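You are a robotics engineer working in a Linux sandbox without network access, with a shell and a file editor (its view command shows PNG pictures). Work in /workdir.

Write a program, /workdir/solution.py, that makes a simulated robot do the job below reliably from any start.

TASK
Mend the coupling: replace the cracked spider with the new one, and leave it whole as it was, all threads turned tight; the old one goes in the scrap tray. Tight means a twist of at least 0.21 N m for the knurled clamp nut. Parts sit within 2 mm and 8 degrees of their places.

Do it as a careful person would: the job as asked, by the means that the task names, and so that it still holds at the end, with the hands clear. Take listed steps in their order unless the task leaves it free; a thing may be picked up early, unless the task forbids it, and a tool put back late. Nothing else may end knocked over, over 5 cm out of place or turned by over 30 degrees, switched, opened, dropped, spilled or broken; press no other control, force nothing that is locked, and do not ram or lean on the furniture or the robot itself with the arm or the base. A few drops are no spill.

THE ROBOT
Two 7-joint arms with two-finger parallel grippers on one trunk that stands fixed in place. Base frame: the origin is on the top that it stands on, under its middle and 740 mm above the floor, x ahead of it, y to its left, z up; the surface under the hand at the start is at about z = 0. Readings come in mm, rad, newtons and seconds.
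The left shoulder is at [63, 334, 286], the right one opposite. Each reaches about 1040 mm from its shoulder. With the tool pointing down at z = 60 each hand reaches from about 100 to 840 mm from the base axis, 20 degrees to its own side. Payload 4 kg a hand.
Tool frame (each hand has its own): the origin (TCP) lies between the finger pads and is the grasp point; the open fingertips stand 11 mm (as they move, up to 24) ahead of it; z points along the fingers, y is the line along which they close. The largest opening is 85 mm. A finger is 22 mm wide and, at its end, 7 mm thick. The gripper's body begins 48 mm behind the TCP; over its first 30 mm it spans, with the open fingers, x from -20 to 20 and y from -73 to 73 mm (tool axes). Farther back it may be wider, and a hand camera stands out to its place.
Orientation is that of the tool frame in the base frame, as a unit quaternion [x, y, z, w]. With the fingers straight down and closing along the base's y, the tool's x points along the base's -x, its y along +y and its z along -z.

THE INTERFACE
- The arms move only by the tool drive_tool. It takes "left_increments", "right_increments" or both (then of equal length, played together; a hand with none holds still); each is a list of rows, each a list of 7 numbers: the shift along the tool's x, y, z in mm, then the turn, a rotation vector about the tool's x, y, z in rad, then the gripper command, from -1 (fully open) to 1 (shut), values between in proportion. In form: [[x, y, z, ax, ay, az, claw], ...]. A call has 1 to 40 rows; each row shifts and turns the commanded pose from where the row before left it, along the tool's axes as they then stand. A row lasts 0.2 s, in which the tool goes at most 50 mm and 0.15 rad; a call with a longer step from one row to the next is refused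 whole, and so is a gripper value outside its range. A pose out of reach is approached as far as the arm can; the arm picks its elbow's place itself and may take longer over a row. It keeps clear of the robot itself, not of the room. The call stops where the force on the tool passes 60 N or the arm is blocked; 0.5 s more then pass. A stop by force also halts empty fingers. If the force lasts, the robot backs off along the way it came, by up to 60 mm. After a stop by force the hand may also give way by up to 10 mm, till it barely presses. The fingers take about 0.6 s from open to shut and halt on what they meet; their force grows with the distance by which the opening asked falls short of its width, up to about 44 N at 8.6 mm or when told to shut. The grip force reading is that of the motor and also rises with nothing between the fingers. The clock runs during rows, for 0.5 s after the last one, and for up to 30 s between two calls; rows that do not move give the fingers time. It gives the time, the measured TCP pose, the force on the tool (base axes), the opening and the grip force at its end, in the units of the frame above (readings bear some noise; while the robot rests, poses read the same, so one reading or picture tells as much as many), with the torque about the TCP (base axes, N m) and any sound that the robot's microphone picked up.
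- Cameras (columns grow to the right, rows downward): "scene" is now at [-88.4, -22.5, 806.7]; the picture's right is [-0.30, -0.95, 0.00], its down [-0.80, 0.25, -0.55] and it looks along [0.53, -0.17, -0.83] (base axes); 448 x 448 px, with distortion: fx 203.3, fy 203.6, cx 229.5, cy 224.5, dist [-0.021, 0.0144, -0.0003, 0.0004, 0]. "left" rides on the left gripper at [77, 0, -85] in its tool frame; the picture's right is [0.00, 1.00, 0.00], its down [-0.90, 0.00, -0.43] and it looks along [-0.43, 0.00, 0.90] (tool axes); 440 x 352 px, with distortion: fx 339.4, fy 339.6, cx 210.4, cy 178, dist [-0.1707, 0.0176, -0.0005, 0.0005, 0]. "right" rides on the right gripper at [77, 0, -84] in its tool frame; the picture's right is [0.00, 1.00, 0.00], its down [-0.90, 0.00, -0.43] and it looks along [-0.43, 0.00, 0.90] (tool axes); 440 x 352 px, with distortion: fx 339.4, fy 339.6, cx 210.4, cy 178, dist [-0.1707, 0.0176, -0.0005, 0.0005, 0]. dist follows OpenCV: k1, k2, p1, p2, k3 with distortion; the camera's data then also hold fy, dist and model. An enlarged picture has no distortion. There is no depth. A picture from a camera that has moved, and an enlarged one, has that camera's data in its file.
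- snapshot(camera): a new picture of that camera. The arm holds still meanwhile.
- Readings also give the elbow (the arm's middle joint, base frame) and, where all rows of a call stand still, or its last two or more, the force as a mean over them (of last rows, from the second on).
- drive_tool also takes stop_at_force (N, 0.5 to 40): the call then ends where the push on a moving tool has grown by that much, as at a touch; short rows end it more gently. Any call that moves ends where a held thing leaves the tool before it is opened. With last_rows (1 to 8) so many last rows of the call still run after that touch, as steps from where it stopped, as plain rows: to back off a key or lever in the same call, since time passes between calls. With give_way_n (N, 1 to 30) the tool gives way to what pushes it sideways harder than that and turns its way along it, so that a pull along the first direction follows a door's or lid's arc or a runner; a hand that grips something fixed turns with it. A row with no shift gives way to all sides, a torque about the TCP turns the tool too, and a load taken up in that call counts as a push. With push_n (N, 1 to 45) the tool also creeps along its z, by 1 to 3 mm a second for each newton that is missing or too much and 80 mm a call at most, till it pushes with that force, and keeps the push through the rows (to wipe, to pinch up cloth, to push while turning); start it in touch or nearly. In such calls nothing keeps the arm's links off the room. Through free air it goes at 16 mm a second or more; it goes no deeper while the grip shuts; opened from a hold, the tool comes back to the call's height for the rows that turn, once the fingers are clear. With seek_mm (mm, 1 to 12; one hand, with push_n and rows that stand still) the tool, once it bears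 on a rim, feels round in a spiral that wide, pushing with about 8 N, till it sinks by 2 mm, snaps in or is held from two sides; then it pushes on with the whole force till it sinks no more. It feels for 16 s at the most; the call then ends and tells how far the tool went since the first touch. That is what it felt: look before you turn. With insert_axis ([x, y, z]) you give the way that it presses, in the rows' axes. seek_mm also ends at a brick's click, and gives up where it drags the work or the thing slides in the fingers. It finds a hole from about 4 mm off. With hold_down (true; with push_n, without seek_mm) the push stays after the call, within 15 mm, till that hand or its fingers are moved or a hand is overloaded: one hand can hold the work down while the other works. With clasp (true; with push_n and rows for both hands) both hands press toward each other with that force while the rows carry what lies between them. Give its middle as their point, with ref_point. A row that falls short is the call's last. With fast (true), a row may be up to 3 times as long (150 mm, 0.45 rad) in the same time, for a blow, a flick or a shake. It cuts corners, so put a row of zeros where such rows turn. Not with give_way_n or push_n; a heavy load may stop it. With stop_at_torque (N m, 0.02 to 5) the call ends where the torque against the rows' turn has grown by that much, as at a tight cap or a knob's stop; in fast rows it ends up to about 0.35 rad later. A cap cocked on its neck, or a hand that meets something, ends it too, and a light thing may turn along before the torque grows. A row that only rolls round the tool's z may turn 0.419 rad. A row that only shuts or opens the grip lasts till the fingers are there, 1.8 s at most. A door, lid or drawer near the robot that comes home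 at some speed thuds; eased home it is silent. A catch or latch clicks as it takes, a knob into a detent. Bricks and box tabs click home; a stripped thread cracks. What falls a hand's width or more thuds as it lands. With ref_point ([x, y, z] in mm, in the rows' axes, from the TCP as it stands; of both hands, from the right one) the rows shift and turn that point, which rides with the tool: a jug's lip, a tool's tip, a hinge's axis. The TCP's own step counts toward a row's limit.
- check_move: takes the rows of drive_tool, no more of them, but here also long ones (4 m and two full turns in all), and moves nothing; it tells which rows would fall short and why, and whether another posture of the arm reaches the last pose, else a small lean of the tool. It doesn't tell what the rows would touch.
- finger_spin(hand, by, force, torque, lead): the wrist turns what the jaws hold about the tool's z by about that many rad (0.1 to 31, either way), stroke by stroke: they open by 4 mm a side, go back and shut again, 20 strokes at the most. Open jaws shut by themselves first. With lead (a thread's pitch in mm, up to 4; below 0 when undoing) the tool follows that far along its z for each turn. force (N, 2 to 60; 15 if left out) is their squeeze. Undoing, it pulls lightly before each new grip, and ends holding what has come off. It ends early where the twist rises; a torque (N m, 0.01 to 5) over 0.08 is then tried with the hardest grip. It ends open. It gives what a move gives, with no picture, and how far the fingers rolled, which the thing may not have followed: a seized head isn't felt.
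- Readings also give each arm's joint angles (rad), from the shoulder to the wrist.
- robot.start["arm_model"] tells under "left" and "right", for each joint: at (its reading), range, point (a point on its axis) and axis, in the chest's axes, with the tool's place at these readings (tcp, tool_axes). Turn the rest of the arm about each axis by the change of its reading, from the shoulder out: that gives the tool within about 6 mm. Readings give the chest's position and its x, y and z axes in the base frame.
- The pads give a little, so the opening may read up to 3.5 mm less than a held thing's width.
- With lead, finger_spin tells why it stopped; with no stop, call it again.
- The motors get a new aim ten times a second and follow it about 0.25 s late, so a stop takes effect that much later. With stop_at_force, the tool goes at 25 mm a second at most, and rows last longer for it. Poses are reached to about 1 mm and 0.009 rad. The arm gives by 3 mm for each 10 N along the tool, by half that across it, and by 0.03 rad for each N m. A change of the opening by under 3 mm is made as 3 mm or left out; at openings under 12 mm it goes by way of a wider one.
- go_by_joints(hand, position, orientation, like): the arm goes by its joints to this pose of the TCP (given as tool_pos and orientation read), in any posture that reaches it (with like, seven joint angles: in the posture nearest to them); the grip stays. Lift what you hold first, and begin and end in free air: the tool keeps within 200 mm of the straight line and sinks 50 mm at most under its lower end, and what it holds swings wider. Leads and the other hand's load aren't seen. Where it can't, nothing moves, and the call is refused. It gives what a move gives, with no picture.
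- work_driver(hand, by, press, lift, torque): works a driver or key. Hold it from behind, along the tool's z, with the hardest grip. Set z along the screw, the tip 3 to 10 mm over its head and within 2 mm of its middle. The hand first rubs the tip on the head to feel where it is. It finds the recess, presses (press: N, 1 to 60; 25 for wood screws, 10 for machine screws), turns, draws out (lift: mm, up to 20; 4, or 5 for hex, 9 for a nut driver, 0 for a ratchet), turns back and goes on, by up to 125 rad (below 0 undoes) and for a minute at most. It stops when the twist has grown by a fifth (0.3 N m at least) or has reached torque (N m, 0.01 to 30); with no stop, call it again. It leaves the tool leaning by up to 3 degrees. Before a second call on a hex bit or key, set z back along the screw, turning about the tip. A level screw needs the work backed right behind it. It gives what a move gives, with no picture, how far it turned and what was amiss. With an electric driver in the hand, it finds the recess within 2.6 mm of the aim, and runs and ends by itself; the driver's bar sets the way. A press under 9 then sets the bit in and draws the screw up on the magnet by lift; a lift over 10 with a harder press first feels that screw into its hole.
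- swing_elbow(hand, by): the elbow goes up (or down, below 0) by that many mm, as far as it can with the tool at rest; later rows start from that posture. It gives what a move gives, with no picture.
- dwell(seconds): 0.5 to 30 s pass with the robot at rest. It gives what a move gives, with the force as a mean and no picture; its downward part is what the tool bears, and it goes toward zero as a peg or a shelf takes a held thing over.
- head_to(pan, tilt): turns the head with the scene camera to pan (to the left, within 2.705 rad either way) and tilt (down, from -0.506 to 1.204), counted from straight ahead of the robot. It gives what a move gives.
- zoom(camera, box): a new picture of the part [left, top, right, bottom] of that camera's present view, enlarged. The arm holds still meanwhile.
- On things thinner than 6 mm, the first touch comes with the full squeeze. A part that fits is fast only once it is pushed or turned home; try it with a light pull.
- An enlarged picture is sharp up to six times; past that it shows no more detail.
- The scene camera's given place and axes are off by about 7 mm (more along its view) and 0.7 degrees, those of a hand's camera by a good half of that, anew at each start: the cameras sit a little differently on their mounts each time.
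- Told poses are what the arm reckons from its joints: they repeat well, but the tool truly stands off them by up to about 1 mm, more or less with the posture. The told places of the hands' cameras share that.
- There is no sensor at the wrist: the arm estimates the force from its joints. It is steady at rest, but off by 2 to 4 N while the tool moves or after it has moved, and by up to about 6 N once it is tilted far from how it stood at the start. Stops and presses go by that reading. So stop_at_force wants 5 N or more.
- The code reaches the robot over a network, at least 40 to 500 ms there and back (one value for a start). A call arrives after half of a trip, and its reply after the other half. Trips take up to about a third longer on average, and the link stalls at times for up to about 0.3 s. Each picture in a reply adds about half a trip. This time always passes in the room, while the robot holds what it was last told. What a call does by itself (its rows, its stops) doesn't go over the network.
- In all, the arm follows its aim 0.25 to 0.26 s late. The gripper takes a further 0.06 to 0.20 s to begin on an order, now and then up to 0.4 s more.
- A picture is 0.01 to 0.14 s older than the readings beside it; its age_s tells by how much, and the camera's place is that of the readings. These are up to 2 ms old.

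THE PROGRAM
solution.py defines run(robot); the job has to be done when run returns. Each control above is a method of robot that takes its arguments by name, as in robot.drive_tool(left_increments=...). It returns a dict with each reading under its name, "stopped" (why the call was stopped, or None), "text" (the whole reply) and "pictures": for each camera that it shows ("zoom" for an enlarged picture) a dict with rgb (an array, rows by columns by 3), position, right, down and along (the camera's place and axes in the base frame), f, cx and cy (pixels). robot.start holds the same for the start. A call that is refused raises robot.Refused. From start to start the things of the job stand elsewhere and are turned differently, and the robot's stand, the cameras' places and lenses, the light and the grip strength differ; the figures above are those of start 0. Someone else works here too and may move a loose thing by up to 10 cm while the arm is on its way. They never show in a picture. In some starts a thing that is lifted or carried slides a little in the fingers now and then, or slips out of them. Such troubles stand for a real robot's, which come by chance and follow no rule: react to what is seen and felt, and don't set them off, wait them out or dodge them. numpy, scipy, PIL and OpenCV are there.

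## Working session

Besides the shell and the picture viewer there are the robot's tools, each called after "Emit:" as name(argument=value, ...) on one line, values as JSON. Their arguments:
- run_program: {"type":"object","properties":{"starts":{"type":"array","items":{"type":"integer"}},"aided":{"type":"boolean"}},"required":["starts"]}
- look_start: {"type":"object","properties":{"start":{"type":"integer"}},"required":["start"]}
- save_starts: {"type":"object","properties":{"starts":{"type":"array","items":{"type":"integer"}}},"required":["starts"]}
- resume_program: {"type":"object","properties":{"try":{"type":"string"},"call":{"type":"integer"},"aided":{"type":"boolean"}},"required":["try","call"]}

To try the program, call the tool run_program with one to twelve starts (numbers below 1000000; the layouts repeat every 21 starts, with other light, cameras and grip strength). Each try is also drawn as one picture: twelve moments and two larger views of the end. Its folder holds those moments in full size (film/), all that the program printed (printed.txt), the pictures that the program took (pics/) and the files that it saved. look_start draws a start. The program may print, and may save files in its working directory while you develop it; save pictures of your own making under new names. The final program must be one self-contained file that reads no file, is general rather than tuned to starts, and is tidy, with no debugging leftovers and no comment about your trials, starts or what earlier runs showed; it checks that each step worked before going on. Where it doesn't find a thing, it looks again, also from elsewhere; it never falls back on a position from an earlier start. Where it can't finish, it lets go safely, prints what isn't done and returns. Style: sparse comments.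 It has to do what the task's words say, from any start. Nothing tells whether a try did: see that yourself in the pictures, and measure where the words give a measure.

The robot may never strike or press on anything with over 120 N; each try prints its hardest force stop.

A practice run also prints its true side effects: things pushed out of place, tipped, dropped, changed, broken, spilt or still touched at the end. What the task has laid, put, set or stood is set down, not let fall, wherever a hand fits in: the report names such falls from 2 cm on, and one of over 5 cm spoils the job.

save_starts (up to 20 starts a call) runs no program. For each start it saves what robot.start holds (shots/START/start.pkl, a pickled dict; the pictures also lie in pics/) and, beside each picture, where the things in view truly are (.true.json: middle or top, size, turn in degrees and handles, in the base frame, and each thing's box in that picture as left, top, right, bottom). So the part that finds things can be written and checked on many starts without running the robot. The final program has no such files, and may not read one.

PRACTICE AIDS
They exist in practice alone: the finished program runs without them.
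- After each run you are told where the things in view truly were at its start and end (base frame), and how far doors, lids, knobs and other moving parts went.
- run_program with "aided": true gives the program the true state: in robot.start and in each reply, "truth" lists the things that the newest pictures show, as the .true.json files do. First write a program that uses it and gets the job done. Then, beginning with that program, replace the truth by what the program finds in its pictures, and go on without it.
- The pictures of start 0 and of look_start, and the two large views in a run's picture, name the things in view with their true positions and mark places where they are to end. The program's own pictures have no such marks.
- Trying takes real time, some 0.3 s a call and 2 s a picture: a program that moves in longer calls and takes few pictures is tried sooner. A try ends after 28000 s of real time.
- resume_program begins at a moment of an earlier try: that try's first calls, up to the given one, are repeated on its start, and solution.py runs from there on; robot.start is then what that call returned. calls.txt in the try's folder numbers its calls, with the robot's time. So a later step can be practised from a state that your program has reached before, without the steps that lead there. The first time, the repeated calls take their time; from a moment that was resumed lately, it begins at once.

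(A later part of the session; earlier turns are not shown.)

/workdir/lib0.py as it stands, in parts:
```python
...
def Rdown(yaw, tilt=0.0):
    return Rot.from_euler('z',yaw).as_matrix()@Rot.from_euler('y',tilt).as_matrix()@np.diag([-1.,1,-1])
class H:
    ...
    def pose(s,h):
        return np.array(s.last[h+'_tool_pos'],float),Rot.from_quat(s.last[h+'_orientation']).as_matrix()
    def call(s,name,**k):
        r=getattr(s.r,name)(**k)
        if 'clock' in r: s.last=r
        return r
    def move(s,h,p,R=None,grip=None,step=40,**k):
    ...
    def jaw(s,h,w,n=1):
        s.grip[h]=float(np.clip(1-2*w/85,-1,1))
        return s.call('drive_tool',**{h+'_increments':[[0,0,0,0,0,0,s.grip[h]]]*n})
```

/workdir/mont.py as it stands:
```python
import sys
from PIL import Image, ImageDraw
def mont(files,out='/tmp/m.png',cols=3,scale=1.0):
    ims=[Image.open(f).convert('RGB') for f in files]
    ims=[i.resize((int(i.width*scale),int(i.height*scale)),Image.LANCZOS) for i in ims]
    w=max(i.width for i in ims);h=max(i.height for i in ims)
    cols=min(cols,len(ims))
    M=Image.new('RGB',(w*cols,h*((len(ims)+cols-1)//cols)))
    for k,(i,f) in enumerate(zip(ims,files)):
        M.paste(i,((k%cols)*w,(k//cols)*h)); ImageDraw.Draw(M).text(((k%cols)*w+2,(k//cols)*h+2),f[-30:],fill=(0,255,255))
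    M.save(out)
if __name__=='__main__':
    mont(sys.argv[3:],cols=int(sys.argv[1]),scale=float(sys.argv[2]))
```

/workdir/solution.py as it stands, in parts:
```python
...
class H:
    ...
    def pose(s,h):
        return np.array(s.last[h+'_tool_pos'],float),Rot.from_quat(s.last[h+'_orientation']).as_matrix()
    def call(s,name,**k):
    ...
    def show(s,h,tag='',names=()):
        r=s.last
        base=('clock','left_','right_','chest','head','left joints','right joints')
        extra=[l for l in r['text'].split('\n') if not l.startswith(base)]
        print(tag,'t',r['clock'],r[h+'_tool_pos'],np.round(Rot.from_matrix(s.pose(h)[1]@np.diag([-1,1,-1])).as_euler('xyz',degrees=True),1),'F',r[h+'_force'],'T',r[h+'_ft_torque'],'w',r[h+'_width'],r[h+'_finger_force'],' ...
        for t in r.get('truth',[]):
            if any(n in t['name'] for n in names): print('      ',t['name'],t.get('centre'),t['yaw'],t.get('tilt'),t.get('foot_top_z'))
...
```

```bash
cd /workdir; cat $(ls -d runs/* | tail -1)/printed.txt | tr -d '[]' | awk '/^ +coupling/{printf " ST %s %s %s", $3,$4,$6;next}/^ +knurled/{printf " NUT %s",$7;next}{printf "\n%s",$0}' | sed 's/stop None//'
```

```text
above t 8.4 247.7, -153.3, 169.8 -0.1 -0.1  0.  F -1.4, 0.3, 1.0 T -0.01, -0.08, -0.07 w 85.1 0.1  
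zero t 9.3 248.2, -153.4, 170.3 0. 0. 0. F -1.3, 0.5, 0.1 T -0.1, -0.09, -0.1 w 85.1 0.1  
zero t 10.1 248.2, -153.4, 170.3  0.   0.  -0.1 F -1.2, 0.6, 0.1 T -0.1, -0.09, -0.09 w 85.1 0.1  
y+.3 t 10.9 248.2, -153.4, 170.3  0.   0.  -0.1 F -1.3, 0.5, 0.3 T -0.1, -0.11, -0.1 w 85.1 0.1  
y+.3 t 11.8 248.7, -152.4, 170.5 0. 0. 0. F -1.0, 0.0, 0.3 T -0.01, -0.08, -0.08 w 85.1 0.0  
y+.3 t 12.6 248.7, -152.5, 170.5  0.   0.  -0.1 F -1.1, -0.1, 0.4 T 0.0, -0.09, -0.08 w 85.1 0.1  
y+.3 t 13.4 248.7, -152.5, 170.5  0.   0.  -0.1 F -1.0, 0.0, 0.6 T -0.01, -0.07, -0.07 w 85.1 0.0  
x+.3 t 14.7 248.7, -152.5, 170.5  0.   0.  -0.1 F -1.0, 0.0, 0.4 T -0.01, -0.07, -0.08 w 85.1 0.0  
x+.3 t 15.9 248.7, -152.5, 170.5 0. 0. 0. F -1.1, 0.1, 0.3 T -0.02, -0.08, -0.08 w 85.1 0.1  
x+.3 t 17.1 248.7, -152.5, 170.5 0. 0. 0. F -1.0, -0.1, 0.5 T 0.0, -0.08, -0.07 w 85.1 0.2  
x+.3 t 18.3 249.3, -152.1, 170.3  0.   0.  -0.1 F -1.9, 0.6, 0.4 T -0.11, -0.08, -0.12 w 85.1 0.1  
down t 20.8 247.6, -153.7, 117.7 -0.1 -0.  -0.1 F -2.0, 0.2, 0.1 T 0.01, 0.02, -0.06 w 50.4 0.0  
1.766, 1.045, 1.885, 2.398, -0.991, 1.381, -2.482
roll t 22.5 248.0, -152.5, 118.5 -0.2 -0.2 92.1 F -0.2, 0.9, -0.9 T -0.07, 0.07, -0.08 w 50.4 0.0  
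1.482, 0.284, 0.892, 2.393, -0.398, 0.599, -1.812
roll t 23.4 247.5, -153.0, 117.9  0.  -0.3 89.  F 0.2, 0.1, -0.3 T 0.01, 0.16, -0.12 w 50.4 0.1  
roll t 24.2 247.6, -152.9, 118.0  0.2  0.2 86.  F 0.3, 0.3, 0.6 T 0.0, 0.22, -0.23 w 50.4 0.1  
shut t 25.4 247.8, -153.0, 118.0  0.  -0.2 86.  F 0.8, -0.2, 0.1 T -0.05, 0.26, -0.03 w 31.2 43.8  
tight t 26.6 247.8, -153.0, 117.9  0.1 -0.2 85.2 F 0.3, 0.1, -0.3 T -0.01, 0.26, 0.09 w 31.2 43.9   ST 248.0, -153.0, -133.0 NUT -133.0
tight t 27.9 247.8, -152.9, 117.8  0.1 -0.2 83.9 F -0.6, 0.0, 0.2 T 0.02, 0.15, 0.0 w 31.2 43.6   ST 248.0, -153.0, -133.0 NUT -133.0
tight t 29.1 247.8, -152.9, 117.8  0.2 -0.2 83.1 F -0.6, -0.7, -0.8 T 0.07, 0.09, 0.0 w 31.2 43.4   ST 248.0, -153.0, -133.0 NUT -133.0
tight t 30.4 247.8, -152.9, 117.7  0.1 -0.2 81.8 F -0.7, -0.2, 0.2 T 0.14, 0.06, 0.16 w 31.2 43.8   ST 248.0, -153.0, -133.0 NUT -134.0
tight t 31.6 247.9, -152.8, 117.7  0.1 -0.2 80.7 F -0.4, 0.5, -0.1 T 0.0, 0.01, 0.08 w 30.8 44.4   ST 248.0, -153.0, -133.0 NUT -134.0
tight t 32.8 247.9, -152.8, 117.7  0.1 -0.2 79.4 F -0.7, 0.6, -0.3 T -0.11, -0.08, -0.07 w 30.8 43.8   ST 248.0, -153.0, -133.0 NUT -135.0
tight t 34.0 247.9, -152.7, 117.7  0.1 -0.2 78.2 F -0.6, 0.7, -1.1 T -0.15, -0.25, -0.06 w 30.8 43.7   ST 248.0, -153.0, -133.0 NUT -136.0
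tight t 35.3 247.9, -152.7, 117.7  0.1 -0.2 77.2 F -1.5, -0.2, -1.1 T 0.05, -0.18, 0.03 w 30.8 43.8   ST 248.0, -153.0, -133.0 NUT -136.0
tight t 36.5 247.9, -152.7, 117.6  0.2 -0.1 75.9 F -2.1, -0.4, 0.0 T 0.3, -0.13, 0.26 w 30.8 42.9   ST 248.0, -153.0, -133.0 NUT -137.0
tight t 37.7 247.9, -152.7, 117.6  0.3 -0.2 75.  F -0.6, -1.2, -0.1 T 0.36, 0.14, 0.17 w 30.8 43.9   ST 248.0, -153.0, -133.0 NUT -138.0
tight t 39.0 248.0, -152.7, 117.6  0.2 -0.1 73.7 F -1.1, 0.4, 1.2 T 0.08, -0.05, 0.28 w 30.8 43.8   ST 248.0, -153.0, -133.0 NUT -139.0
tight t 41.0 248.0, -152.7, 117.6  0.2 -0.1 72.6 F -0.2, -1.3, 0.4 T 0.28, 0.22, 0.23 w 31.2 43.7   ST 248.0, -153.0, -133.0 NUT -139.0
tight t 42.2 248.0, -152.7, 117.6  0.2 -0.1 71.4 F 0.6, 0.4, -1.7 T -0.11, -0.28, 0.09 w 31.2 43.2   ST 248.0, -153.0, -133.0 NUT -140.0
tight t 43.4 248.0, -152.6, 117.6  0.3 -0.2 70.3 F 1.0, 0.0, -0.4 T 0.1, 0.38, 0.13 w 31.2 43.9   ST 248.0, -153.0, -133.0 NUT -141.0
loose t 44.7 248.0, -152.8, 117.6  0.3 -0.2 71.2 F -1.8, 0.8, -1.2 T -0.08, -0.18, -0.47 w 31.2 43.7   ST 248.0, -153.0, -133.0 NUT -141.0
loose t 45.9 247.9, -152.9, 117.6  0.3 -0.2 73.3 F -0.4, 0.0, -0.1 T -0.01, 0.34, -0.45 w 30.8 43.8   ST 248.0, -153.0, -133.0 NUT -139.0
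loose t 47.1 247.9, -152.9, 117.6  0.2 -0.1 74.7 F -1.1, -0.5, -0.2 T 0.17, 0.36, -0.06 w 30.8 43.5   ST 248.0, -153.0, -133.0 NUT -138.0
loose t 48.4 247.9, -152.9, 117.6  0.2 -0.1 76.5 F -0.2, 1.8, -1.8 T -0.23, -0.14, -0.29 w 30.8 44.0   ST 248.0, -153.0, -133.0 NUT -136.0
loose t 49.6 247.9, -152.9, 117.6  0.2 -0.1 78.3 F -1.5, -1.1, 1.0 T 0.15, 0.17, 0.05 w 30.8 43.5   ST 248.0, -153.0, -133.0 NUT -135.0
loose t 50.9 247.9, -152.9, 117.6  0.2 -0.1 80.3 F -0.1, -1.0, -0.6 T 0.18, 0.42, -0.11 w 30.8 44.3   ST 248.0, -153.0, -133.0 NUT -133.0
loose t 52.1 247.8, -152.9, 117.6  0.2 -0.2 82.  F -1.2, -1.0, -1.0 T 0.13, 0.07, 0.1 w 30.8 44.4   ST 248.0, -153.0, -133.0 NUT -131.0
loose t 53.4 247.8, -152.9, 117.6  0.2 -0.2 83.5 F 0.2, -0.8, -0.8 T 0.23, 0.38, -0.08 w 30.8 44.0   ST 248.0, -153.0, -133.0 NUT -129.0
loose t 54.6 247.8, -152.9, 117.6  0.2 -0.3 85.2 F -1.3, 0.3, 0.9 T -0.11, 0.01, 0.12 w 30.8 44.0   ST 248.0, -153.0, -133.0 NUT -128.0
loose t 55.8 247.8, -152.9, 117.6  0.1 -0.2 87.  F -1.8, 0.9, -0.8 T -0.02, -0.16, 0.0 w 30.8 44.0   ST 248.0, -153.0, -133.0 NUT -126.0
loose t 57.1 247.8, -152.9, 117.6  0.1 -0.2 88.7 F -0.7, 0.4, -0.6 T 0.02, -0.18, 0.03 w 30.8 43.7   ST 248.0, -153.0, -133.0 NUT -124.0
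loose t 58.3 247.8, -152.9, 117.6  0.2 -0.3 90.6 F 0.7, -0.1, 0.2 T 0.04, 0.18, -0.21 w 30.8 44.1   ST 248.0, -153.0, -133.0 NUT -122.0
loose t 59.5 247.8, -152.9, 117.6  0.1 -0.2 92.4 F 0.0, 1.0, -0.2 T -0.02, 0.03, -0.26 w 30.8 43.3   ST 248.0, -153.0, -133.0 NUT -121.0
loose t 60.7 247.8, -152.9, 117.6  0.2 -0.3 93.9 F -1.6, -0.7, -0.9 T 0.19, -0.16, -0.2 w 30.8 44.3   ST 248.0, -153.0, -133.0 NUT -119.0
```

```bash
cd /workdir; cat lib0.py > solution.py; cat >> solution.py <<'E'
def run(robot):
    h=H(robot)
    h.move('left',[400,300,380])
    h.move('right',[330,-250,300])
    A='right'
    h.move(A,[248,-153,170],Rdown(0))
    def rel(x=0,y=0,z=0,az=0,n=1,still=0,**k):
        h.call('drive_tool',right_increments=[[x,y,z,0,0,az,h.grip[A]]]*n+[[0,0,0,0,0,0,h.grip[A]]]*still,**k)
    def sh(tag):
        r=h.last; T={t['name']:t for t in r['truth']}
        extra=[l for l in r['text'].split('\n') if not l.startswith(('clock','left','right','chest','head'))]
        print(tag,r['clock'],round(Rot.from_matrix(h.pose(A)[1]@np.diag([-1,1,-1])).as_euler('xyz',degrees=True)[2],1),'T',r['right_ft_torque'][2],'w',r['right_width'],'st',T['coupling stand']['yaw'],'nut',T['knurled clamp nut']['yaw'],r['right_joint angles'][::3],r['stopped'] or '',extra or '')
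    h.jaw(A,50)
    h.move(A,[248,-153,118],Rdown(0))
    rel(az=-0.4,n=6)
    h.call('snapshot',camera='right')
    for k in range(8):
        rel(az=0.06,n=1,still=0); sh('free')
    h.jaw(A,0); sh('shut')
    for k in range(26):
        rel(az=0.06,n=1,still=0); sh('tight')
    for k in range(3):
        h.call('dwell',seconds=2); sh('dwell')
    h.jaw(A,50); sh('open')
    h.call('snapshot',camera='right')
E
```

```text
(no output)
```

Emit:
run_program(starts=[0], aided=true)

```text
start 0: the program ran to its end; ended at 55 s after 47 calls; force stops 0; side effects: none; picture: runs/005_start0/film.png
truly, at the start (base frame, mm): coupling stand middle [248.0, -153.0, 52.0], turned -133.0 degrees; new spider middle [193.0, -332.0, 20.0], turned 23.0 degrees; upper coupling hub middle [248.0, -153.0, 74.0], turned -73.0 degrees; knurled clamp nut middle [248.0, -153.0, 100.0], turned -133.0 degrees; scrap top [440.0, -365.0, 4.0], turned -90.0 degrees; scrap tray middle [440.0, -365.0, 13.0], turned -90.0 degrees; limiter leaflet middle [609.0, 185.0, 133.0], turned -90.0 degrees; coupling leaflet middle [609.0, -285.0, 133.0], turned -90.0 degrees; limiter stand middle [320.0, 60.0, 40.0], turned -90.0 degrees; parts board middle [247.0, -378.0, 10.0], turned -117.0 degrees; pressure plate middle [425.0, 220.0, 27.0], turned -55.0 degrees; plate sprocket middle [335.0, 220.0, 27.0], turned -90.0 degrees
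truly, at the end (base frame, mm): coupling stand middle [248.0, -153.0, 52.0], turned -133.0 degrees; new spider middle [193.0, -332.0, 20.0], turned 23.0 degrees; upper coupling hub middle [248.0, -153.0, 74.0], turned -73.0 degrees; knurled clamp nut middle [248.0, -153.0, 100.0], turned -147.0 degrees; cracked spider middle [248.0, -153.0, 62.0], turned -133.0 degrees; scrap top [440.0, -365.0, 4.0], turned -90.0 degrees; limiter stand middle [320.0, 60.0, 40.0], turned -90.0 degrees; parts board middle [247.0, -378.0, 10.0], turned -117.0 degrees; scrap tray middle [440.0, -365.0, 13.0], turned -90.0 degrees; friction lining middle [335.0, 310.0, 26.0], turned -90.0 degrees; knurled adjusting nut middle [425.0, 310.0, 20.0], turned -90.0 degrees; pressure plate middle [425.0, 220.0, 27.0], turned -55.0 degrees; plate sprocket middle [335.0, 220.0, 27.0], turned -90.0 degrees; coupling leaflet middle [609.0, -285.0, 133.0], turned -90.0 degrees; limiter leaflet middle [609.0, 185.0, 133.0], turned -90.0 degrees; parts board middle [335.0, 265.0, 14.0], turned -90.0 degrees
ee 19.8 113.5 T -0.05 w 50.4 st -133.0 nut -133.0 [1.061, 2.375, -1.716]  
free 20.6 110.0 T -0.02 w 50.4 st -133.0 nut -133.0 [1.073, 2.375, -1.772]  
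shut 21.9 110.0 T 0.03 w 31.2 st -133.0 nut -133.0 [1.073, 2.375, -1.772]  
tight 22.7 106.8 T 0.11 w 31.2 st -133.0 nut -134.0 [1.086, 2.377, -1.824]  
tight 23.5 103.9 T 0.13 w 31.2 st -133.0 nut -135.0 [1.096, 2.375, -1.869]  
tight 24.4 100.6 T 0.3 w 31.2 st -133.0 nut -138.0 [1.11, 2.375, -1.925]  
tight 25.2 97.1 T 0.4 w 30.8 st -133.0 nut -140.0 [1.114, 2.379, -1.967]  
tight 26.8 93.4 T 0.28 w 30.8 st -133.0 nut -142.0 [1.129, 2.379, -2.028]  
tight 27.6 90.5 T 0.44 w 31.2 st -133.0 nut -144.0 [1.138, 2.379, -2.072]  
tight 28.5 86.9 T 0.48 w 31.2 st -133.0 nut -146.0 [1.15, 2.381, -2.129]  
tight 29.3 83.2 T 0.35 w 31.2 st -133.0 nut -146.0 [1.164, 2.382, -2.187]  
tight 30.1 79.6 T 0.33 w 31.5 st -133.0 nut -146.0 [1.178, 2.382, -2.244]  
tight 31.0 76.4 T 0.24 w 31.5 st -133.0 nut -146.0 [1.19, 2.384, -2.297]  
tight 31.8 72.6 T 0.09 w 31.2 st -133.0 nut -146.0 [1.203, 2.384, -2.353]  
tight 32.6 69.3 T 0.12 w 31.2 st -133.0 nut -146.0 [1.211, 2.386, -2.4]  
tight 33.5 66.2 T 0.21 w 30.8 st -133.0 nut -146.0 [1.225, 2.382, -2.454]  
tight 34.3 63.0 T 0.61 w 31.2 st -133.0 nut -146.0 [1.232, 2.382, -2.496]  
tight 35.1 59.0 T 0.33 w 31.5 st -133.0 nut -147.0 [1.244, 2.388, -2.552]  
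tight 36.0 55.9 T 0.18 w 31.5 st -133.0 nut -147.0 [1.258, 2.384, -2.608]  
tight 36.8 52.3 T 0.28 w 31.2 st -133.0 nut -147.0 [1.272, 2.384, -2.663]  
tight 37.6 48.7 T 0.2 w 31.2 st -133.0 nut -147.0 [1.286, 2.382, -2.719]  
tight 38.5 45.5 T 0.3 w 30.8 st -133.0 nut -147.0 [1.299, 2.384, -2.77]  
tight 39.3 42.3 T 0.52 w 31.2 st -133.0 nut -147.0 [1.309, 2.384, -2.817]  
tight 40.1 38.9 T 0.49 w 31.2 st -133.0 nut -147.0 [1.323, 2.384, -2.868]  
tight 40.9 35.4 T 0.43 w 31.5 st -133.0 nut -147.0 [1.333, 2.386, -2.918]  
tight 41.8 31.7 T 0.31 w 31.5 st -133.0 nut -147.0 [1.377, 2.388, -2.948]  
tight 42.8 28.0 T 0.05 w 31.2 st -133.0 nut -147.0 [1.419, 2.388, -2.976]  
tight 43.6 24.5 T -0.02 w 31.2 st -133.0 nut -147.0 [1.45, 2.386, -3.009]  
tight 44.4 21.2 T 0.23 w 30.8 st -133.0 nut -147.0 [1.489, 2.388, -3.032]  
dwell 47.0 20.7 T 0.13 w 30.8 st -133.0 nut -147.0 [1.491, 2.388, -3.04]  
dwell 49.7 20.6 T -0.32 w 30.8 st -133.0 nut -147.0 [1.491, 2.388, -3.042]  
dwell 52.3 20.6 T -0.27 w 30.8 st -133.0 nut -147.0 [1.492, 2.388, -3.042]  
open 54.3 20.6 T 0.04 w 50.0 st -133.0 nut -147.0 [1.491, 2.386, -3.04]
```

```bash
cd /workdir; cat > lib1.py <<'E'
import numpy as np, pickle, time
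from scipy.spatial.transform import Rotation as Rot
FLIP=np.diag([-1.,1,-1])
def down(yaw,tilt=0.0):
    return Rot.from_euler('ZY',[yaw,tilt]).as_matrix()@FLIP
def wrap(a,period=2*np.pi): return (a+period/2)%period-period/2
def tip(w): return 11-44+np.sqrt(57.5**2-(w/2-5.5)**2)
class Arm:
    def __init__(s,rig,side):
        s.rig=rig;s.side=side;s.claw=-1.0
        s.shoulder=np.array(rig.last['arm_model'][side]['point'][1])+rig.last['chest position']
        s.sync()
    def read(s,k): return np.array(s.rig.last[s.side+'_'+k],float)
    def pose(s): return s.read('tool_pos'),Rot.from_quat(s.read('orientation')).as_matrix()
    def sync(s): s.p,s.R=s.pose()
    def azim(s,p): return np.arctan2(p[1]-s.shoulder[1],p[0]-s.shoulder[0])
    def yaw(s,R=None):
        R=s.R if R is None else R
        return np.arctan2(-R[0,1],R[1,1])
    def roll(s):
        q7=s.read('joint angles')[6]
        guess=np.pi+(q7 if s.side=='right' else -q7)
        return guess+wrap(s.yaw()-s.azim(s.p)-guess)
    def drive(s,rows,**k):
        rows=[[float(v) for v in r] for r in rows]
        for i in range(0,len(rows),40):
            r=s.rig.call('drive_tool',**{s.side+'_increments':rows[i:i+40]},**k)
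            for row in rows[i:i+40]:
                s.p=s.p+s.R@row[:3]; s.R=s.R@Rot.from_rotvec(row[3:6]).as_matrix()
            if r['stopped']: s.sync(); return r
        p,R=s.pose()
        if np.linalg.norm(p-s.p)>3 or k: s.sync()
        return r
    def follow(s,poses,**k):
        rows=[];p,R=s.p,s.R
        for q,Q in poses:
            rows.append([*(R.T@(q-p)),*Rot.from_matrix(R.T@Q).as_rotvec(),s.claw]);p,R=q,Q
        return s.drive(rows,**k)
    def go(s,p,yaw=None,tilt=0.0,step=35,**k):
        p=np.array(p,float);p0=s.p;y0=s.yaw();t0=np.arcsin(np.clip(-(Rot.from_euler('z',-y0).as_matrix()@s.R)[0,2],-1,1))
        if yaw is None: dy=0
        else: dy=(yaw-s.azim(p))%(2*np.pi)-s.roll()+wrap(s.azim(p)-s.azim(p0))
        n=int(max(1,np.ceil(np.linalg.norm(p-p0)/step),np.ceil(np.hypot(dy,tilt-t0)/0.13)))
        return s.follow([(p0+(p-p0)*u,down(y0+dy*u,t0+(tilt-t0)*u)) for u in np.arange(1,n+1)/n],**k)
    def shift(s,d,step=35,**k):
        d=np.array(d,float);n=int(max(1,np.ceil(np.linalg.norm(d)/step)))
        return s.follow([(s.p+d*u,s.R) for u in np.arange(1,n+1)/n],**k)
    def jaw(s,w):
        s.claw=float(np.clip(1-2*w/85,-1,1)); return s.drive([[0]*6+[s.claw]])
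    def spin(s,a,rate=0.4,**k):
        n=int(np.ceil(abs(a)/rate)); return s.drive([[0,0,0,0,0,a/n,s.claw]]*n,**k)
    def show(s,tag='',names=()):
        r=s.rig.last;h=s.side
        extra=[l for l in r['text'].split('\n') if not l.startswith(('clock','left_','right_','chest','head','left joints','right joints'))]
        o=f"{tag} t{r['clock']} {r[h+'_tool_pos']} {np.round(Rot.from_matrix(s.pose()[1]@FLIP).as_euler('xyz',degrees=True),1)} F{r[h+'_force']} Tz{r[h+'_ft_torque'][2]} w{r[h+'_width']} q7 {r[h+'_joint angles'][6]} {r['stopped'] or ''} {extra or ''}"
        for t in r.get('truth',[]):
            if any(n in t['name'] for n in names): o+=f" | {t['name'][-7:]} {t.get('centre')} {t['yaw']} {t.get('tilt')}"
        print(o.replace('.0,',',').replace('.0]',']'))
class Rig:
    def __init__(s,robot):
        s.r=robot;s.last=dict(robot.start)
        if 'arm_model' not in s.last: s.last['arm_model']={h:{'point':[0,[61,y,0]]} for h,y in (('left',334),('right',-335))}
        s.left=Arm(s,'left');s.right=Arm(s,'right')
    def call(s,name,**k):
        r=getattr(s.r,name)(**k); s.last={**s.last,**r}; return r
    def truth(s,n):
        return [t for t in s.last['truth'] if n in t['name']][0]
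E
cat lib1.py > solution.py; cat >> solution.py <<'E'
def run(robot):
    g=Rig(robot);A=g.right
    g.left.go([400,300,380],0)
    c=np.array([248,-153.])
    az=A.azim(c)
    A.go([*c,260],az+0.6);A.show('above'); print(g.last['right_joint angles'],g.last['right_elbow'])
    A.jaw(48)
    A.go([*c,118],az+0.6);A.show('down'); g.call('snapshot',camera='right')
    z=118
    for k in range(14):
        A.jaw(0)
        A.shift([0,0,1.0])
        A.spin(-5.0,0.3);A.show('undo',('clamp nut','coupling stand'))
        A.shift([0,0,2.0]);A.show('  pull',('clamp nut','coupling stand'))
        if g.truth('clamp nut')['foot_top_z'][0]>103.5: break
        A.shift([0,0,-2.0])
        A.jaw(44)
        A.spin(5.0); 
    print(g.last['right_joint angles'],g.last['right_elbow'])
    A.shift([0,0,25]);A.show('lift',('clamp nut','coupling stand'))
    g.call('snapshot',camera='right')
E
```

```text
(no output)
```

Emit:
run_program(starts=[0], aided=true)

```text
start 0: the program ran to its end; ended at 218 s after 105 calls; force stops 0; side effects: none; picture: runs/006_start0/film.png
truly, at the start (base frame, mm): coupling stand middle [248.0, -153.0, 52.0], turned -133.0 degrees; new spider middle [193.0, -332.0, 20.0], turned 23.0 degrees; upper coupling hub middle [248.0, -153.0, 74.0], turned -73.0 degrees; knurled clamp nut middle [248.0, -153.0, 100.0], turned -133.0 degrees; scrap top [440.0, -365.0, 4.0], turned -90.0 degrees; scrap tray middle [440.0, -365.0, 13.0], turned -90.0 degrees; limiter leaflet middle [609.0, 185.0, 133.0], turned -90.0 degrees; coupling leaflet middle [609.0, -285.0, 133.0], turned -90.0 degrees; limiter stand middle [320.0, 60.0, 40.0], turned -90.0 degrees; parts board middle [247.0, -378.0, 10.0], turned -117.0 degrees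; pressure plate middle [425.0, 220.0, 27.0], turned -55.0 degrees; plate sprocket middle [335.0, 220.0, 27.0], turned -90.0 degrees
truly, at the end (base frame, mm): coupling stand middle [248.0, -153.0, 52.0], turned -133.0 degrees; new spider middle [193.0, -332.0, 20.0], turned 23.0 degrees; upper coupling hub middle [248.0, -153.0, 75.0], turned -73.0 degrees; knurled clamp nut middle [247.0, -153.0, 108.0], turned -82.0 degrees; cracked spider middle [248.0, -153.0, 62.0], turned -133.0 degrees; scrap top [440.0, -365.0, 4.0], turned -90.0 degrees; limiter stand middle [320.0, 60.0, 40.0], turned -90.0 degrees; parts board middle [247.0, -378.0, 10.0], turned -117.0 degrees; scrap tray middle [440.0, -365.0, 13.0], turned -90.0 degrees; friction lining middle [335.0, 310.0, 26.0], turned -90.0 degrees; knurled adjusting nut middle [425.0, 310.0, 20.0], turned -90.0 degrees; pressure plate middle [425.0, 220.0, 27.0], turned -55.0 degrees; plate sprocket middle [335.0, 220.0, 27.0], turned -90.0 degrees; limiter leaflet middle [609.0, 185.0, 133.0], turned -90.0 degrees; parts board middle [335.0, 265.0, 14.0], turned -90.0 degrees; coupling leaflet middle [609.0, -285.0, 133.0], turned -90.0 degrees
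-153, 126.9] [0.1 0.1 4.4] F[-2.4, 0.1, -0.2] Tz0.02 w31.2 q7 1.395   | g stand [248, -153, 52] -133.0 0 | amp nut [248, -153, 109] -1.0 1
  pull t126.3 [248.2, -153.1, 128.5] [0.2 0.1 4.5] F[-1.7, 0.3, -2.6] Tz-0.04 w31.2 q7 1.4   | g stand [248, -153, 52] -133.0 0 | amp nut [248, -153, 111] 0.0 1
undo t139.5 [247.8, -153.1, 126.7] [0.1 0.1 4.5] F[-2.5, 0.5, 0.8] Tz0.0 w30.8 q7 1.389   | g stand [248, -153, 52] -133.0 0 | amp nut [248, -153, 108] -74.0 0
  pull t140.3 [248.2, -153.6, 128.9] [0.  0.  4.4] F[-0.6, 0.4, -2.5] Tz-0.07 w30.8 q7 1.393   | g stand [248, -153, 52] -133.0 0 | amp nut [248, -154, 110] -75.0 0
undo t153.1 [248, -153, 128] [ 0.1 -0.2  4.4] F[-1.7, -0.1, -2.1] Tz-0.12 w31.2 q7 1.351   | g stand [248, -153, 52] -133.0 0 | amp nut [248, -153, 109] -148.0 0
  pull t153.9 [248.1, -153.2, 129.8] [-0.  -0.3  4.2] F[-1.8, 1, -2.5] Tz0.07 w31.2 q7 1.353   | g stand [248, -153, 52] -133.0 0 | amp nut [248, -153, 111] -148.0 0
undo t167.2 [248, -153.3, 129] [ 0.1 -0.   4.2] F[-2, -0.2, -0.4] Tz-0.12 w31.5 q7 1.4   | g stand [248, -153, 52] -133.0 0 | amp nut [248, -153, 109] 140.0 0
  pull t168.1 [248.1, -153.3, 130.6] [ 0.1 -0.   4.2] F[-1.1, 1.2, -1.4] Tz-0.09 w31.5 q7 1.403   | g stand [248, -153, 52] -133.0 0 | amp nut [248, -153, 111] 140.0 0
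undo t181.6 [248.1, -153.1, 130.2] [ 0.1 -0.3  4.2] F[-1.2, -0.2, -0.8] Tz-0.12 w31.2 q7 1.361   | g stand [248, -153, 52] -133.0 0 | amp nut [248, -153, 109] 66.0 0
  pull t182.4 [248, -153.2, 132] [ 0.1 -0.3  3.9] F[-1.7, 1, -0.4] Tz-0.1 w31.2 q7 1.365   | g stand [248, -153, 52] -133.0 0 | amp nut [248, -153, 111] 66.0 0
undo t195.9 [247.9, -153.9, 130.7] [0.1 0.1 4.1] F[-0.8, 0.8, -1.8] Tz-0.03 w31.2 q7 1.407   | g stand [248, -153, 52] -133.0 0 | amp nut [248, -154, 109] -8.0 0
  pull t196.8 [248, -153.7, 132.7] [0.  0.1 3.9] F[-1.3, 1.1, -1.6] Tz-0.14 w31.2 q7 1.408   | g stand [248, -153, 52] -133.0 0 | amp nut [248, -154, 111] -8.0 0
undo t209.9 [248.4, -153.5, 132.1] [-0.  -0.1  4. ] F[-0.8, 0.4, -1.4] Tz-0.06 w31.5 q7 1.37   | g stand [248, -153, 52] -133.0 0 | amp nut [248, -154, 109] -82.0 0
  pull t210.7 [248.3, -153.4, 134.2] [-0.  -0.1  3.9] F[-0.2, 0.7, -1] Tz-0.08 w31.5 q7 1.374   | g stand [248, -153, 52] -133.0 0 | amp nut [248, -154, 111] -82.0 0
[1.532, 0.244, 0.942, 2.368, -0.332, 0.653, -2.131] [72.0, -223.1, 693.0]
lift t217.9 [247.9, -153.3, 157.4] [ 0.1 -0.1 77.5] F[-0.4, 0, -0.5] Tz-0.06 w44.5 q7 -2.265   | g stand [248, -153, 52] -133.0 0 | amp nut [247, -153, 108] -82.0 0
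```

```bash
cd /workdir; head -c 3500 $(ls -d runs/* | tail -1)/printed.txt
```

```text
above t6.7 [248.1, -153.4, 259.9] [-0.1  0.2 78.5] F[0, -0.5, 1] Tz-0.02 w85.1 q7 -2.512  
[0.576, -0.056, -0.168, 2.073, -0.005, 1.124, -2.512] [42.9, -348.0, 706.1]
down t10.6 [248.3, -152.7, 117.8] [ 0.2  0.  78.6] F[-0.5, -0.2, 1.3] Tz-0.14 w48.5 q7 -2.601  
undo t18.3 [247.5, -153.2, 119.3] [ 0.3 -0.2  5. ] F[-1.9, 0.2, -1] Tz-0.08 w31.2 q7 1.29   | g stand [248, -153, 52] -133.0 0 | amp nut [248, -153, 101] 154.0 0
  pull t19.1 [247.5, -153.2, 119.3] [ 0.2 -0.2  4.9] F[-0.5, 0, -7.4] Tz-0.12 w31.2 q7 1.288   | g stand [248, -153, 52] -133.0 0 | amp nut [248, -153, 101] 154.0 0
undo t34.0 [247.6, -153.2, 119.8] [ 0.2 -0.1  5. ] F[-2.6, -0.2, -0.1] Tz-0.01 w31.2 q7 1.422   | g stand [248, -153, 52] -133.0 0 | amp nut [248, -153, 102] 80.0 0
  pull t34.9 [247.6, -153.2, 119.8] [ 0.2 -0.2  4.8] F[-0.9, 1.5, -7.7] Tz-0.02 w31.2 q7 1.421   | g stand [248, -153, 52] -133.0 0 | amp nut [248, -153, 102] 80.0 0
undo t49.8 [248.2, -153.4, 121.2] [ 0.1 -0.1  5. ] F[-3.2, -0.1, -0.7] Tz-0.09 w31.5 q7 1.391   | g stand [248, -153, 52] -133.0 0 | amp nut [248, -153, 103] 7.0 0
  pull t50.7 [248.2, -153.3, 121.2] [ 0.1 -0.1  4.8] F[-1.4, 0.9, -7.2] Tz-0.08 w31.5 q7 1.389   | g stand [248, -153, 52] -133.0 0 | amp nut [248, -153, 103] 7.0 0
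undo t65.5 [247.8, -153.4, 122.3] [-0.  -0.1  4.9] F[-3, -0.4, -0.8] Tz-0.09 w31.2 q7 1.419   | g stand [248, -153, 52] -133.0 0 | amp nut [248, -153, 104] -67.0 0
  pull t66.4 [247.8, -153.4, 122.3] [-0.  -0.1  4.8] F[-2, 0.8, -7.3] Tz-0.09 w31.2 q7 1.417   | g stand [248, -153, 52] -133.0 0 | amp nut [248, -153, 104] -67.0 0
undo t80.8 [247.7, -153.3, 123.1] [ 0.1 -0.2  4.8] F[-1.4, 0.6, -1.3] Tz-0.06 w30.8 q7 1.396   | g stand [248, -153, 52] -133.0 0 | amp nut [248, -153, 105] -140.0 0
  pull t81.7 [247.7, -153.3, 123.1] [ 0.1 -0.2  4.6] F[-0.4, 2.2, -10.3] Tz-0.08 w30.8 q7 1.396   | g stand [248, -153, 52] -133.0 0 | amp nut [248, -153, 105] -141.0 0
undo t96.1 [248, -153.3, 124.3] [ 0.2 -0.1  4.5] F[-2.7, -0.3, 0.5] Tz-0.08 w31.2 q7 1.382   | g stand [248, -153, 52] -133.0 0 | amp nut [248, -153, 106] 146.0 0
  pull t97.0 [248, -153.3, 124.3] [ 0.2 -0.1  4.4] F[-1.8, 1, -6.3] Tz-0.04 w31.2 q7 1.381   | g stand [248, -153, 52] -133.0 0 | amp nut [248, -153, 106] 146.0 0
undo t110.5 [247.4, -153.2, 125.3] [ 0.1 -0.1  4.5] F[-2, 0.4, -0.4] Tz-0.1 w31.5 q7 1.407   | g stand [248, -153, 52] -133.0 0 | amp nut [248, -153, 107] 73.0 0
  pull t111.4 [247.4, -153.2, 125.3] [ 0.1 -0.1  4.4] F[-1.3, 1.1, -3.7] Tz-0.1 w31.5 q7 1.405   | g stand [248, -153, 52] -133.0 0 | amp nut [248, -153, 107] 73.0 0
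undo t124.7 [248.5, -153, 126.9] [0.1 0.1 4.4] F[-2.4, 0.1, -0.2] Tz0.02 w31.2 q7 1.395   | g stand [248, -153, 52] -133.0 0 | amp nut [248, -153, 109] -1.0 1
  pull t126.3 [248.2, -153.1, 128.5] [0.2 0.1 4.5] F[-1.7, 0.3, -2.6] Tz-0.04 w31.2 q7 1.4   | g stand [248, -153, 52] -133.0 0 | amp nut [248, -153, 111] 0.0 1
undo t139.5 [247.8, -153.1, 126.7] [0.1 0.1 4.5] F[-2.5, 0.5, 0.8] Tz0.0 w30.8 q7 1.389   | g stand [248, -153, 52] -133.0 0 | amp nut [248, -153, 108] -74.0 0
  pull t140.3 [248.2, -153.6, 128.9] [0.  0.  4.4] F[-0.6, 0.4, -2.5] Tz-0.07 w30.8 q7 1.393   | g stand [248, -153, 52] -133.0 0 | amp nut [248, -154, 110] -75.0 0
undo t153.1 [248, -153, 128] [ 0.1 -0.2  4.4] F[-1.7, -0.1, -2.1] Tz-0.12 w31.2 q7 1.351   | g stand [248, -153, 52] -133.0 0 | amp nut [248, -153, 109] -148.0 0
  pull t153.9 [248.1, -153.2, 129.8] [-0.  -0.3  4.2] F[-1.8, 1, -2.5] Tz0.07 w31.2 q7 1.353   | g stand [248, -153, 52] -133
```

```bash
cd /workdir; sed -n '56,66p' runs/006_start0/calls.txt; cat lib1.py > solution.py; cat >> solution.py <<'E'
def look(g,A,P,half=45):
    r=g.call('snapshot',camera=A.side); c=r['pictures'][A.side]
    d=np.array(P)-c['position']; z=d@c['along']
    u=c['cx']+c['f']*(d@c['right'])/z; v=c['cy']+c['f']*(d@c['down'])/z; h=c['f']*half/z
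    g.call('zoom',camera=A.side,box=[int(max(0,u-h*1.25)),int(max(0,v-h)),int(min(440,u+h*1.25)),int(min(352,v+h))])
def run(robot):
    g=Rig(robot);A=g.right;A.claw=1
    c=np.array([248,-153.]);az=A.azim(c)
    A.show('start',('clamp nut',))
    A.shift([0,0,25]);A.show('lift',('clamp nut','coupling stand'))
    g.call('snapshot',camera='right')
    p=[370,-230]
    A.go([*p,150],az+np.pi)
    A.go([*p,35],az+np.pi);A.show('low',('clamp nut',))
    A.shift([0,0,-20],step=2,stop_at_force=6);A.show('touch',('clamp nut',))
    A.jaw(50);A.shift([0,0,120]);A.show('left',('clamp nut',))
    A.jaw(85)
    A.go([*c,150],az+np.pi);look(g,A,[*c,92],35)
    A.go([*c,101],az+np.pi);A.jaw(0);A.show('hub',('hub',)); g.call('snapshot',camera='right')
    A.shift([0,0,5]);A.show('hub up',('hub','cracked'))
    A.shift([0,0,50],step=10);A.show('hub up',('hub','cracked','coupling stand')); g.call('snapshot',camera='right')
    p=[370,-130]
    A.go([*p,156],az+np.pi)
    A.go([*p,52],az+np.pi);A.show('low',('hub',))
    A.shift([0,0,-20],step=2,stop_at_force=6);A.show('touch',('hub',))
    A.jaw(85);A.shift([0,0,100]);A.show('left',('hub',)); look(g,A,[*p,25],35)
    A.go([*c,150],az+np.pi);look(g,A,[*c,75],40)
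    A.go([c[0]+60,c[1]+60,170],az+np.pi);look(g,A,[*c,75],40)
    A.go([c[0]-20,c[1]-20,130],az+np.pi,0.7);look(g,A,[*c,75],45);A.show('side')
    A.go([*c,150],az+np.pi)
E
```

```text
56 120.3 s drive_tool
57 124.7 s drive_tool
58 126.3 s drive_tool
59 127.1 s drive_tool
60 128.3 s drive_tool
61 132.7 s drive_tool
62 134.2 s drive_tool
63 135.1 s drive_tool
64 139.5 s drive_tool
65 140.3 s drive_tool
66 141.2 s drive_tool
```

Emit:
resume_program(try="006_start0", call=58, aided=true)

```text
start 0: the program ran to its end; ended at 162 s after 34 calls; force stops 0; side effects: none; picture: runs/007_start0/film.png
truly, at the start (base frame, mm): coupling stand middle [248.0, -153.0, 52.0], turned -133.0 degrees; new spider middle [193.0, -332.0, 20.0], turned 23.0 degrees; upper coupling hub middle [248.0, -153.0, 74.0], turned -73.0 degrees; knurled clamp nut middle [248.0, -153.0, 100.0], turned -133.0 degrees; scrap top [440.0, -365.0, 4.0], turned -90.0 degrees; scrap tray middle [440.0, -365.0, 13.0], turned -90.0 degrees; limiter leaflet middle [609.0, 185.0, 133.0], turned -90.0 degrees; coupling leaflet middle [609.0, -285.0, 133.0], turned -90.0 degrees; limiter stand middle [320.0, 60.0, 40.0], turned -90.0 degrees; parts board middle [247.0, -378.0, 10.0], turned -117.0 degrees; pressure plate middle [425.0, 220.0, 27.0], turned -55.0 degrees; plate sprocket middle [335.0, 220.0, 27.0], turned -90.0 degrees
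truly, at the end (base frame, mm): coupling stand middle [248.0, -153.0, 52.0], turned -133.0 degrees; new spider middle [193.0, -332.0, 20.0], turned 23.0 degrees; upper coupling hub middle [370.0, -130.0, 18.0], turned -72.0 degrees; knurled clamp nut middle [370.0, -231.0, 9.0], turned -141.0 degrees; cracked spider middle [248.0, -153.0, 62.0], turned -133.0 degrees; scrap top [440.0, -365.0, 4.0], turned -90.0 degrees; limiter stand middle [320.0, 60.0, 40.0], turned -90.0 degrees; parts board middle [247.0, -378.0, 10.0], turned -117.0 degrees; scrap tray middle [440.0, -365.0, 13.0], turned -90.0 degrees; friction lining middle [335.0, 310.0, 26.0], turned -90.0 degrees; knurled adjusting nut middle [425.0, 310.0, 20.0], turned -90.0 degrees; pressure plate middle [425.0, 220.0, 27.0], turned -55.0 degrees; plate sprocket middle [335.0, 220.0, 27.0], turned -90.0 degrees; limiter leaflet middle [609.0, 185.0, 133.0], turned -90.0 degrees; parts board middle [335.0, 265.0, 14.0], turned -90.0 degrees; coupling leaflet middle [609.0, -285.0, 133.0], turned -90.0 degrees
start t126.3 [248.1, -152.8, 128.4] [0.2 0.1 4.5] F[-1.7, 0.3, -2.6] Tz-0.04 w31.2 q7 1.4   | amp nut [248, -153, 111] 0.0 1
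lift t127.3 [248, -153, 153.7] [0.1 0.1 4.5] F[-1.4, 0.7, -1.5] Tz-0.16 w31.2 q7 1.464   | g stand [248, -153, 52] -133.0 0 | amp nut [248, -153, 136] -1.0 1
low t133.3 [370.1, -231, 34.9] [ 6.000e-01 -1.000e-01 -1.358e+02] F[-0.6, 0.4, -0.6] Tz-0.07 w31.2 q7 -0.314   | amp nut [370, -231, 17] -141.0 1
touch t135.3 [370.1, -231.1, 26.2] [ 6.000e-01 -1.000e-01 -1.358e+02] F[-0.9, -0.4, 0.4] Tz-0.08 w31.2 q7 -0.339 stopped in row 7 (right hand): the force on the tool changed by as much as was asked; the commanded pose now lies on the row's line, as far along as the tool got ["stopped in row 7 (right hand): the force on the tool changed by as much as was asked; the commanded pose now lies on the row's line, as far along as the tool got"] | amp nut [370, -231, 9] -141.0 1
left t137.9 [370.2, -231.2, 146.7] [   0.5    0.  -135.8] F[-0.3, -1, -1.3] Tz-0.01 w50.4 q7 0.005   | amp nut [370, -231, 9] -141.0 0
hub t144.3 [248, -153.4, 101.4] [  -0.3   -0.  -136. ] F[-2.1, -0.1, 0.6] Tz-0.08 w42.0 q7 -0.539   | ing hub [248, -153, 75] -73.0 0
hub up t145.3 [248.4, -153, 106.6] [  -0.3   -0.  -136. ] F[-0.2, -2.3, -1.6] Tz-0.16 w42.0 q7 -0.517   | ing hub [248, -153, 80] -73.0 0 |  spider [248, -153, 62] -133.0 0
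hub up t147.0 [248.1, -152.8, 157.2] [  -0.3   -0.  -136. ] F[-0.8, -0.8, -2.1] Tz-0.02 w42.0 q7 -0.311   | g stand [248, -153, 52] -133.0 0 | ing hub [248, -153, 130] -73.0 0 |  spider [248, -153, 62] -133.0 0
low t149.8 [369.8, -130.1, 52.1] [  -0.3   -0.  -136. ] F[-1.3, 0.3, 0.2] Tz-0.15 w42.0 q7 -0.463   | ing hub [369, -130, 25] -72.0 0
touch t151.8 [370.4, -130.6, 44.2] [  -0.3   -0.  -136. ] F[-0.9, -0.1, 1.3] Tz-0.05 w42.0 q7 -0.475 stopped in row 7 (right hand): the force on the tool changed by as much as was asked; the commanded pose now lies on the row's line, as far along as the tool got ["stopped in row 7 (right hand): the force on the tool changed by as much as was asked; the commanded pose now lies on the row's line, as far along as the tool got"] | ing hub [370, -130, 17] -72.0 0
left t154.2 [370.2, -130.5, 144.1] [-2.00e-01  1.00e-01 -1.36e+02] F[-1.3, -0.1, -0.7] Tz-0.09 w85.1 q7 -0.271   | ing hub [370, -130, 18] -72.0 0
side t159.7 [267.3, -133.2, 149.9] [-1.000e-01  2.040e+01 -1.362e+02] F[-0.7, 1.7, -0.8] Tz-0.06 w85.1 q7 -0.747  ['2.01 times; it has an f, cx and cy of its own']
```

```bash
cd /workdir; d=$(ls -d runs/* | tail -1); cd $d/pics; python3 /workdir/mont.py 4 1.1 $(ls *.png | grep -v ^000)
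```

```text
(no output)
```

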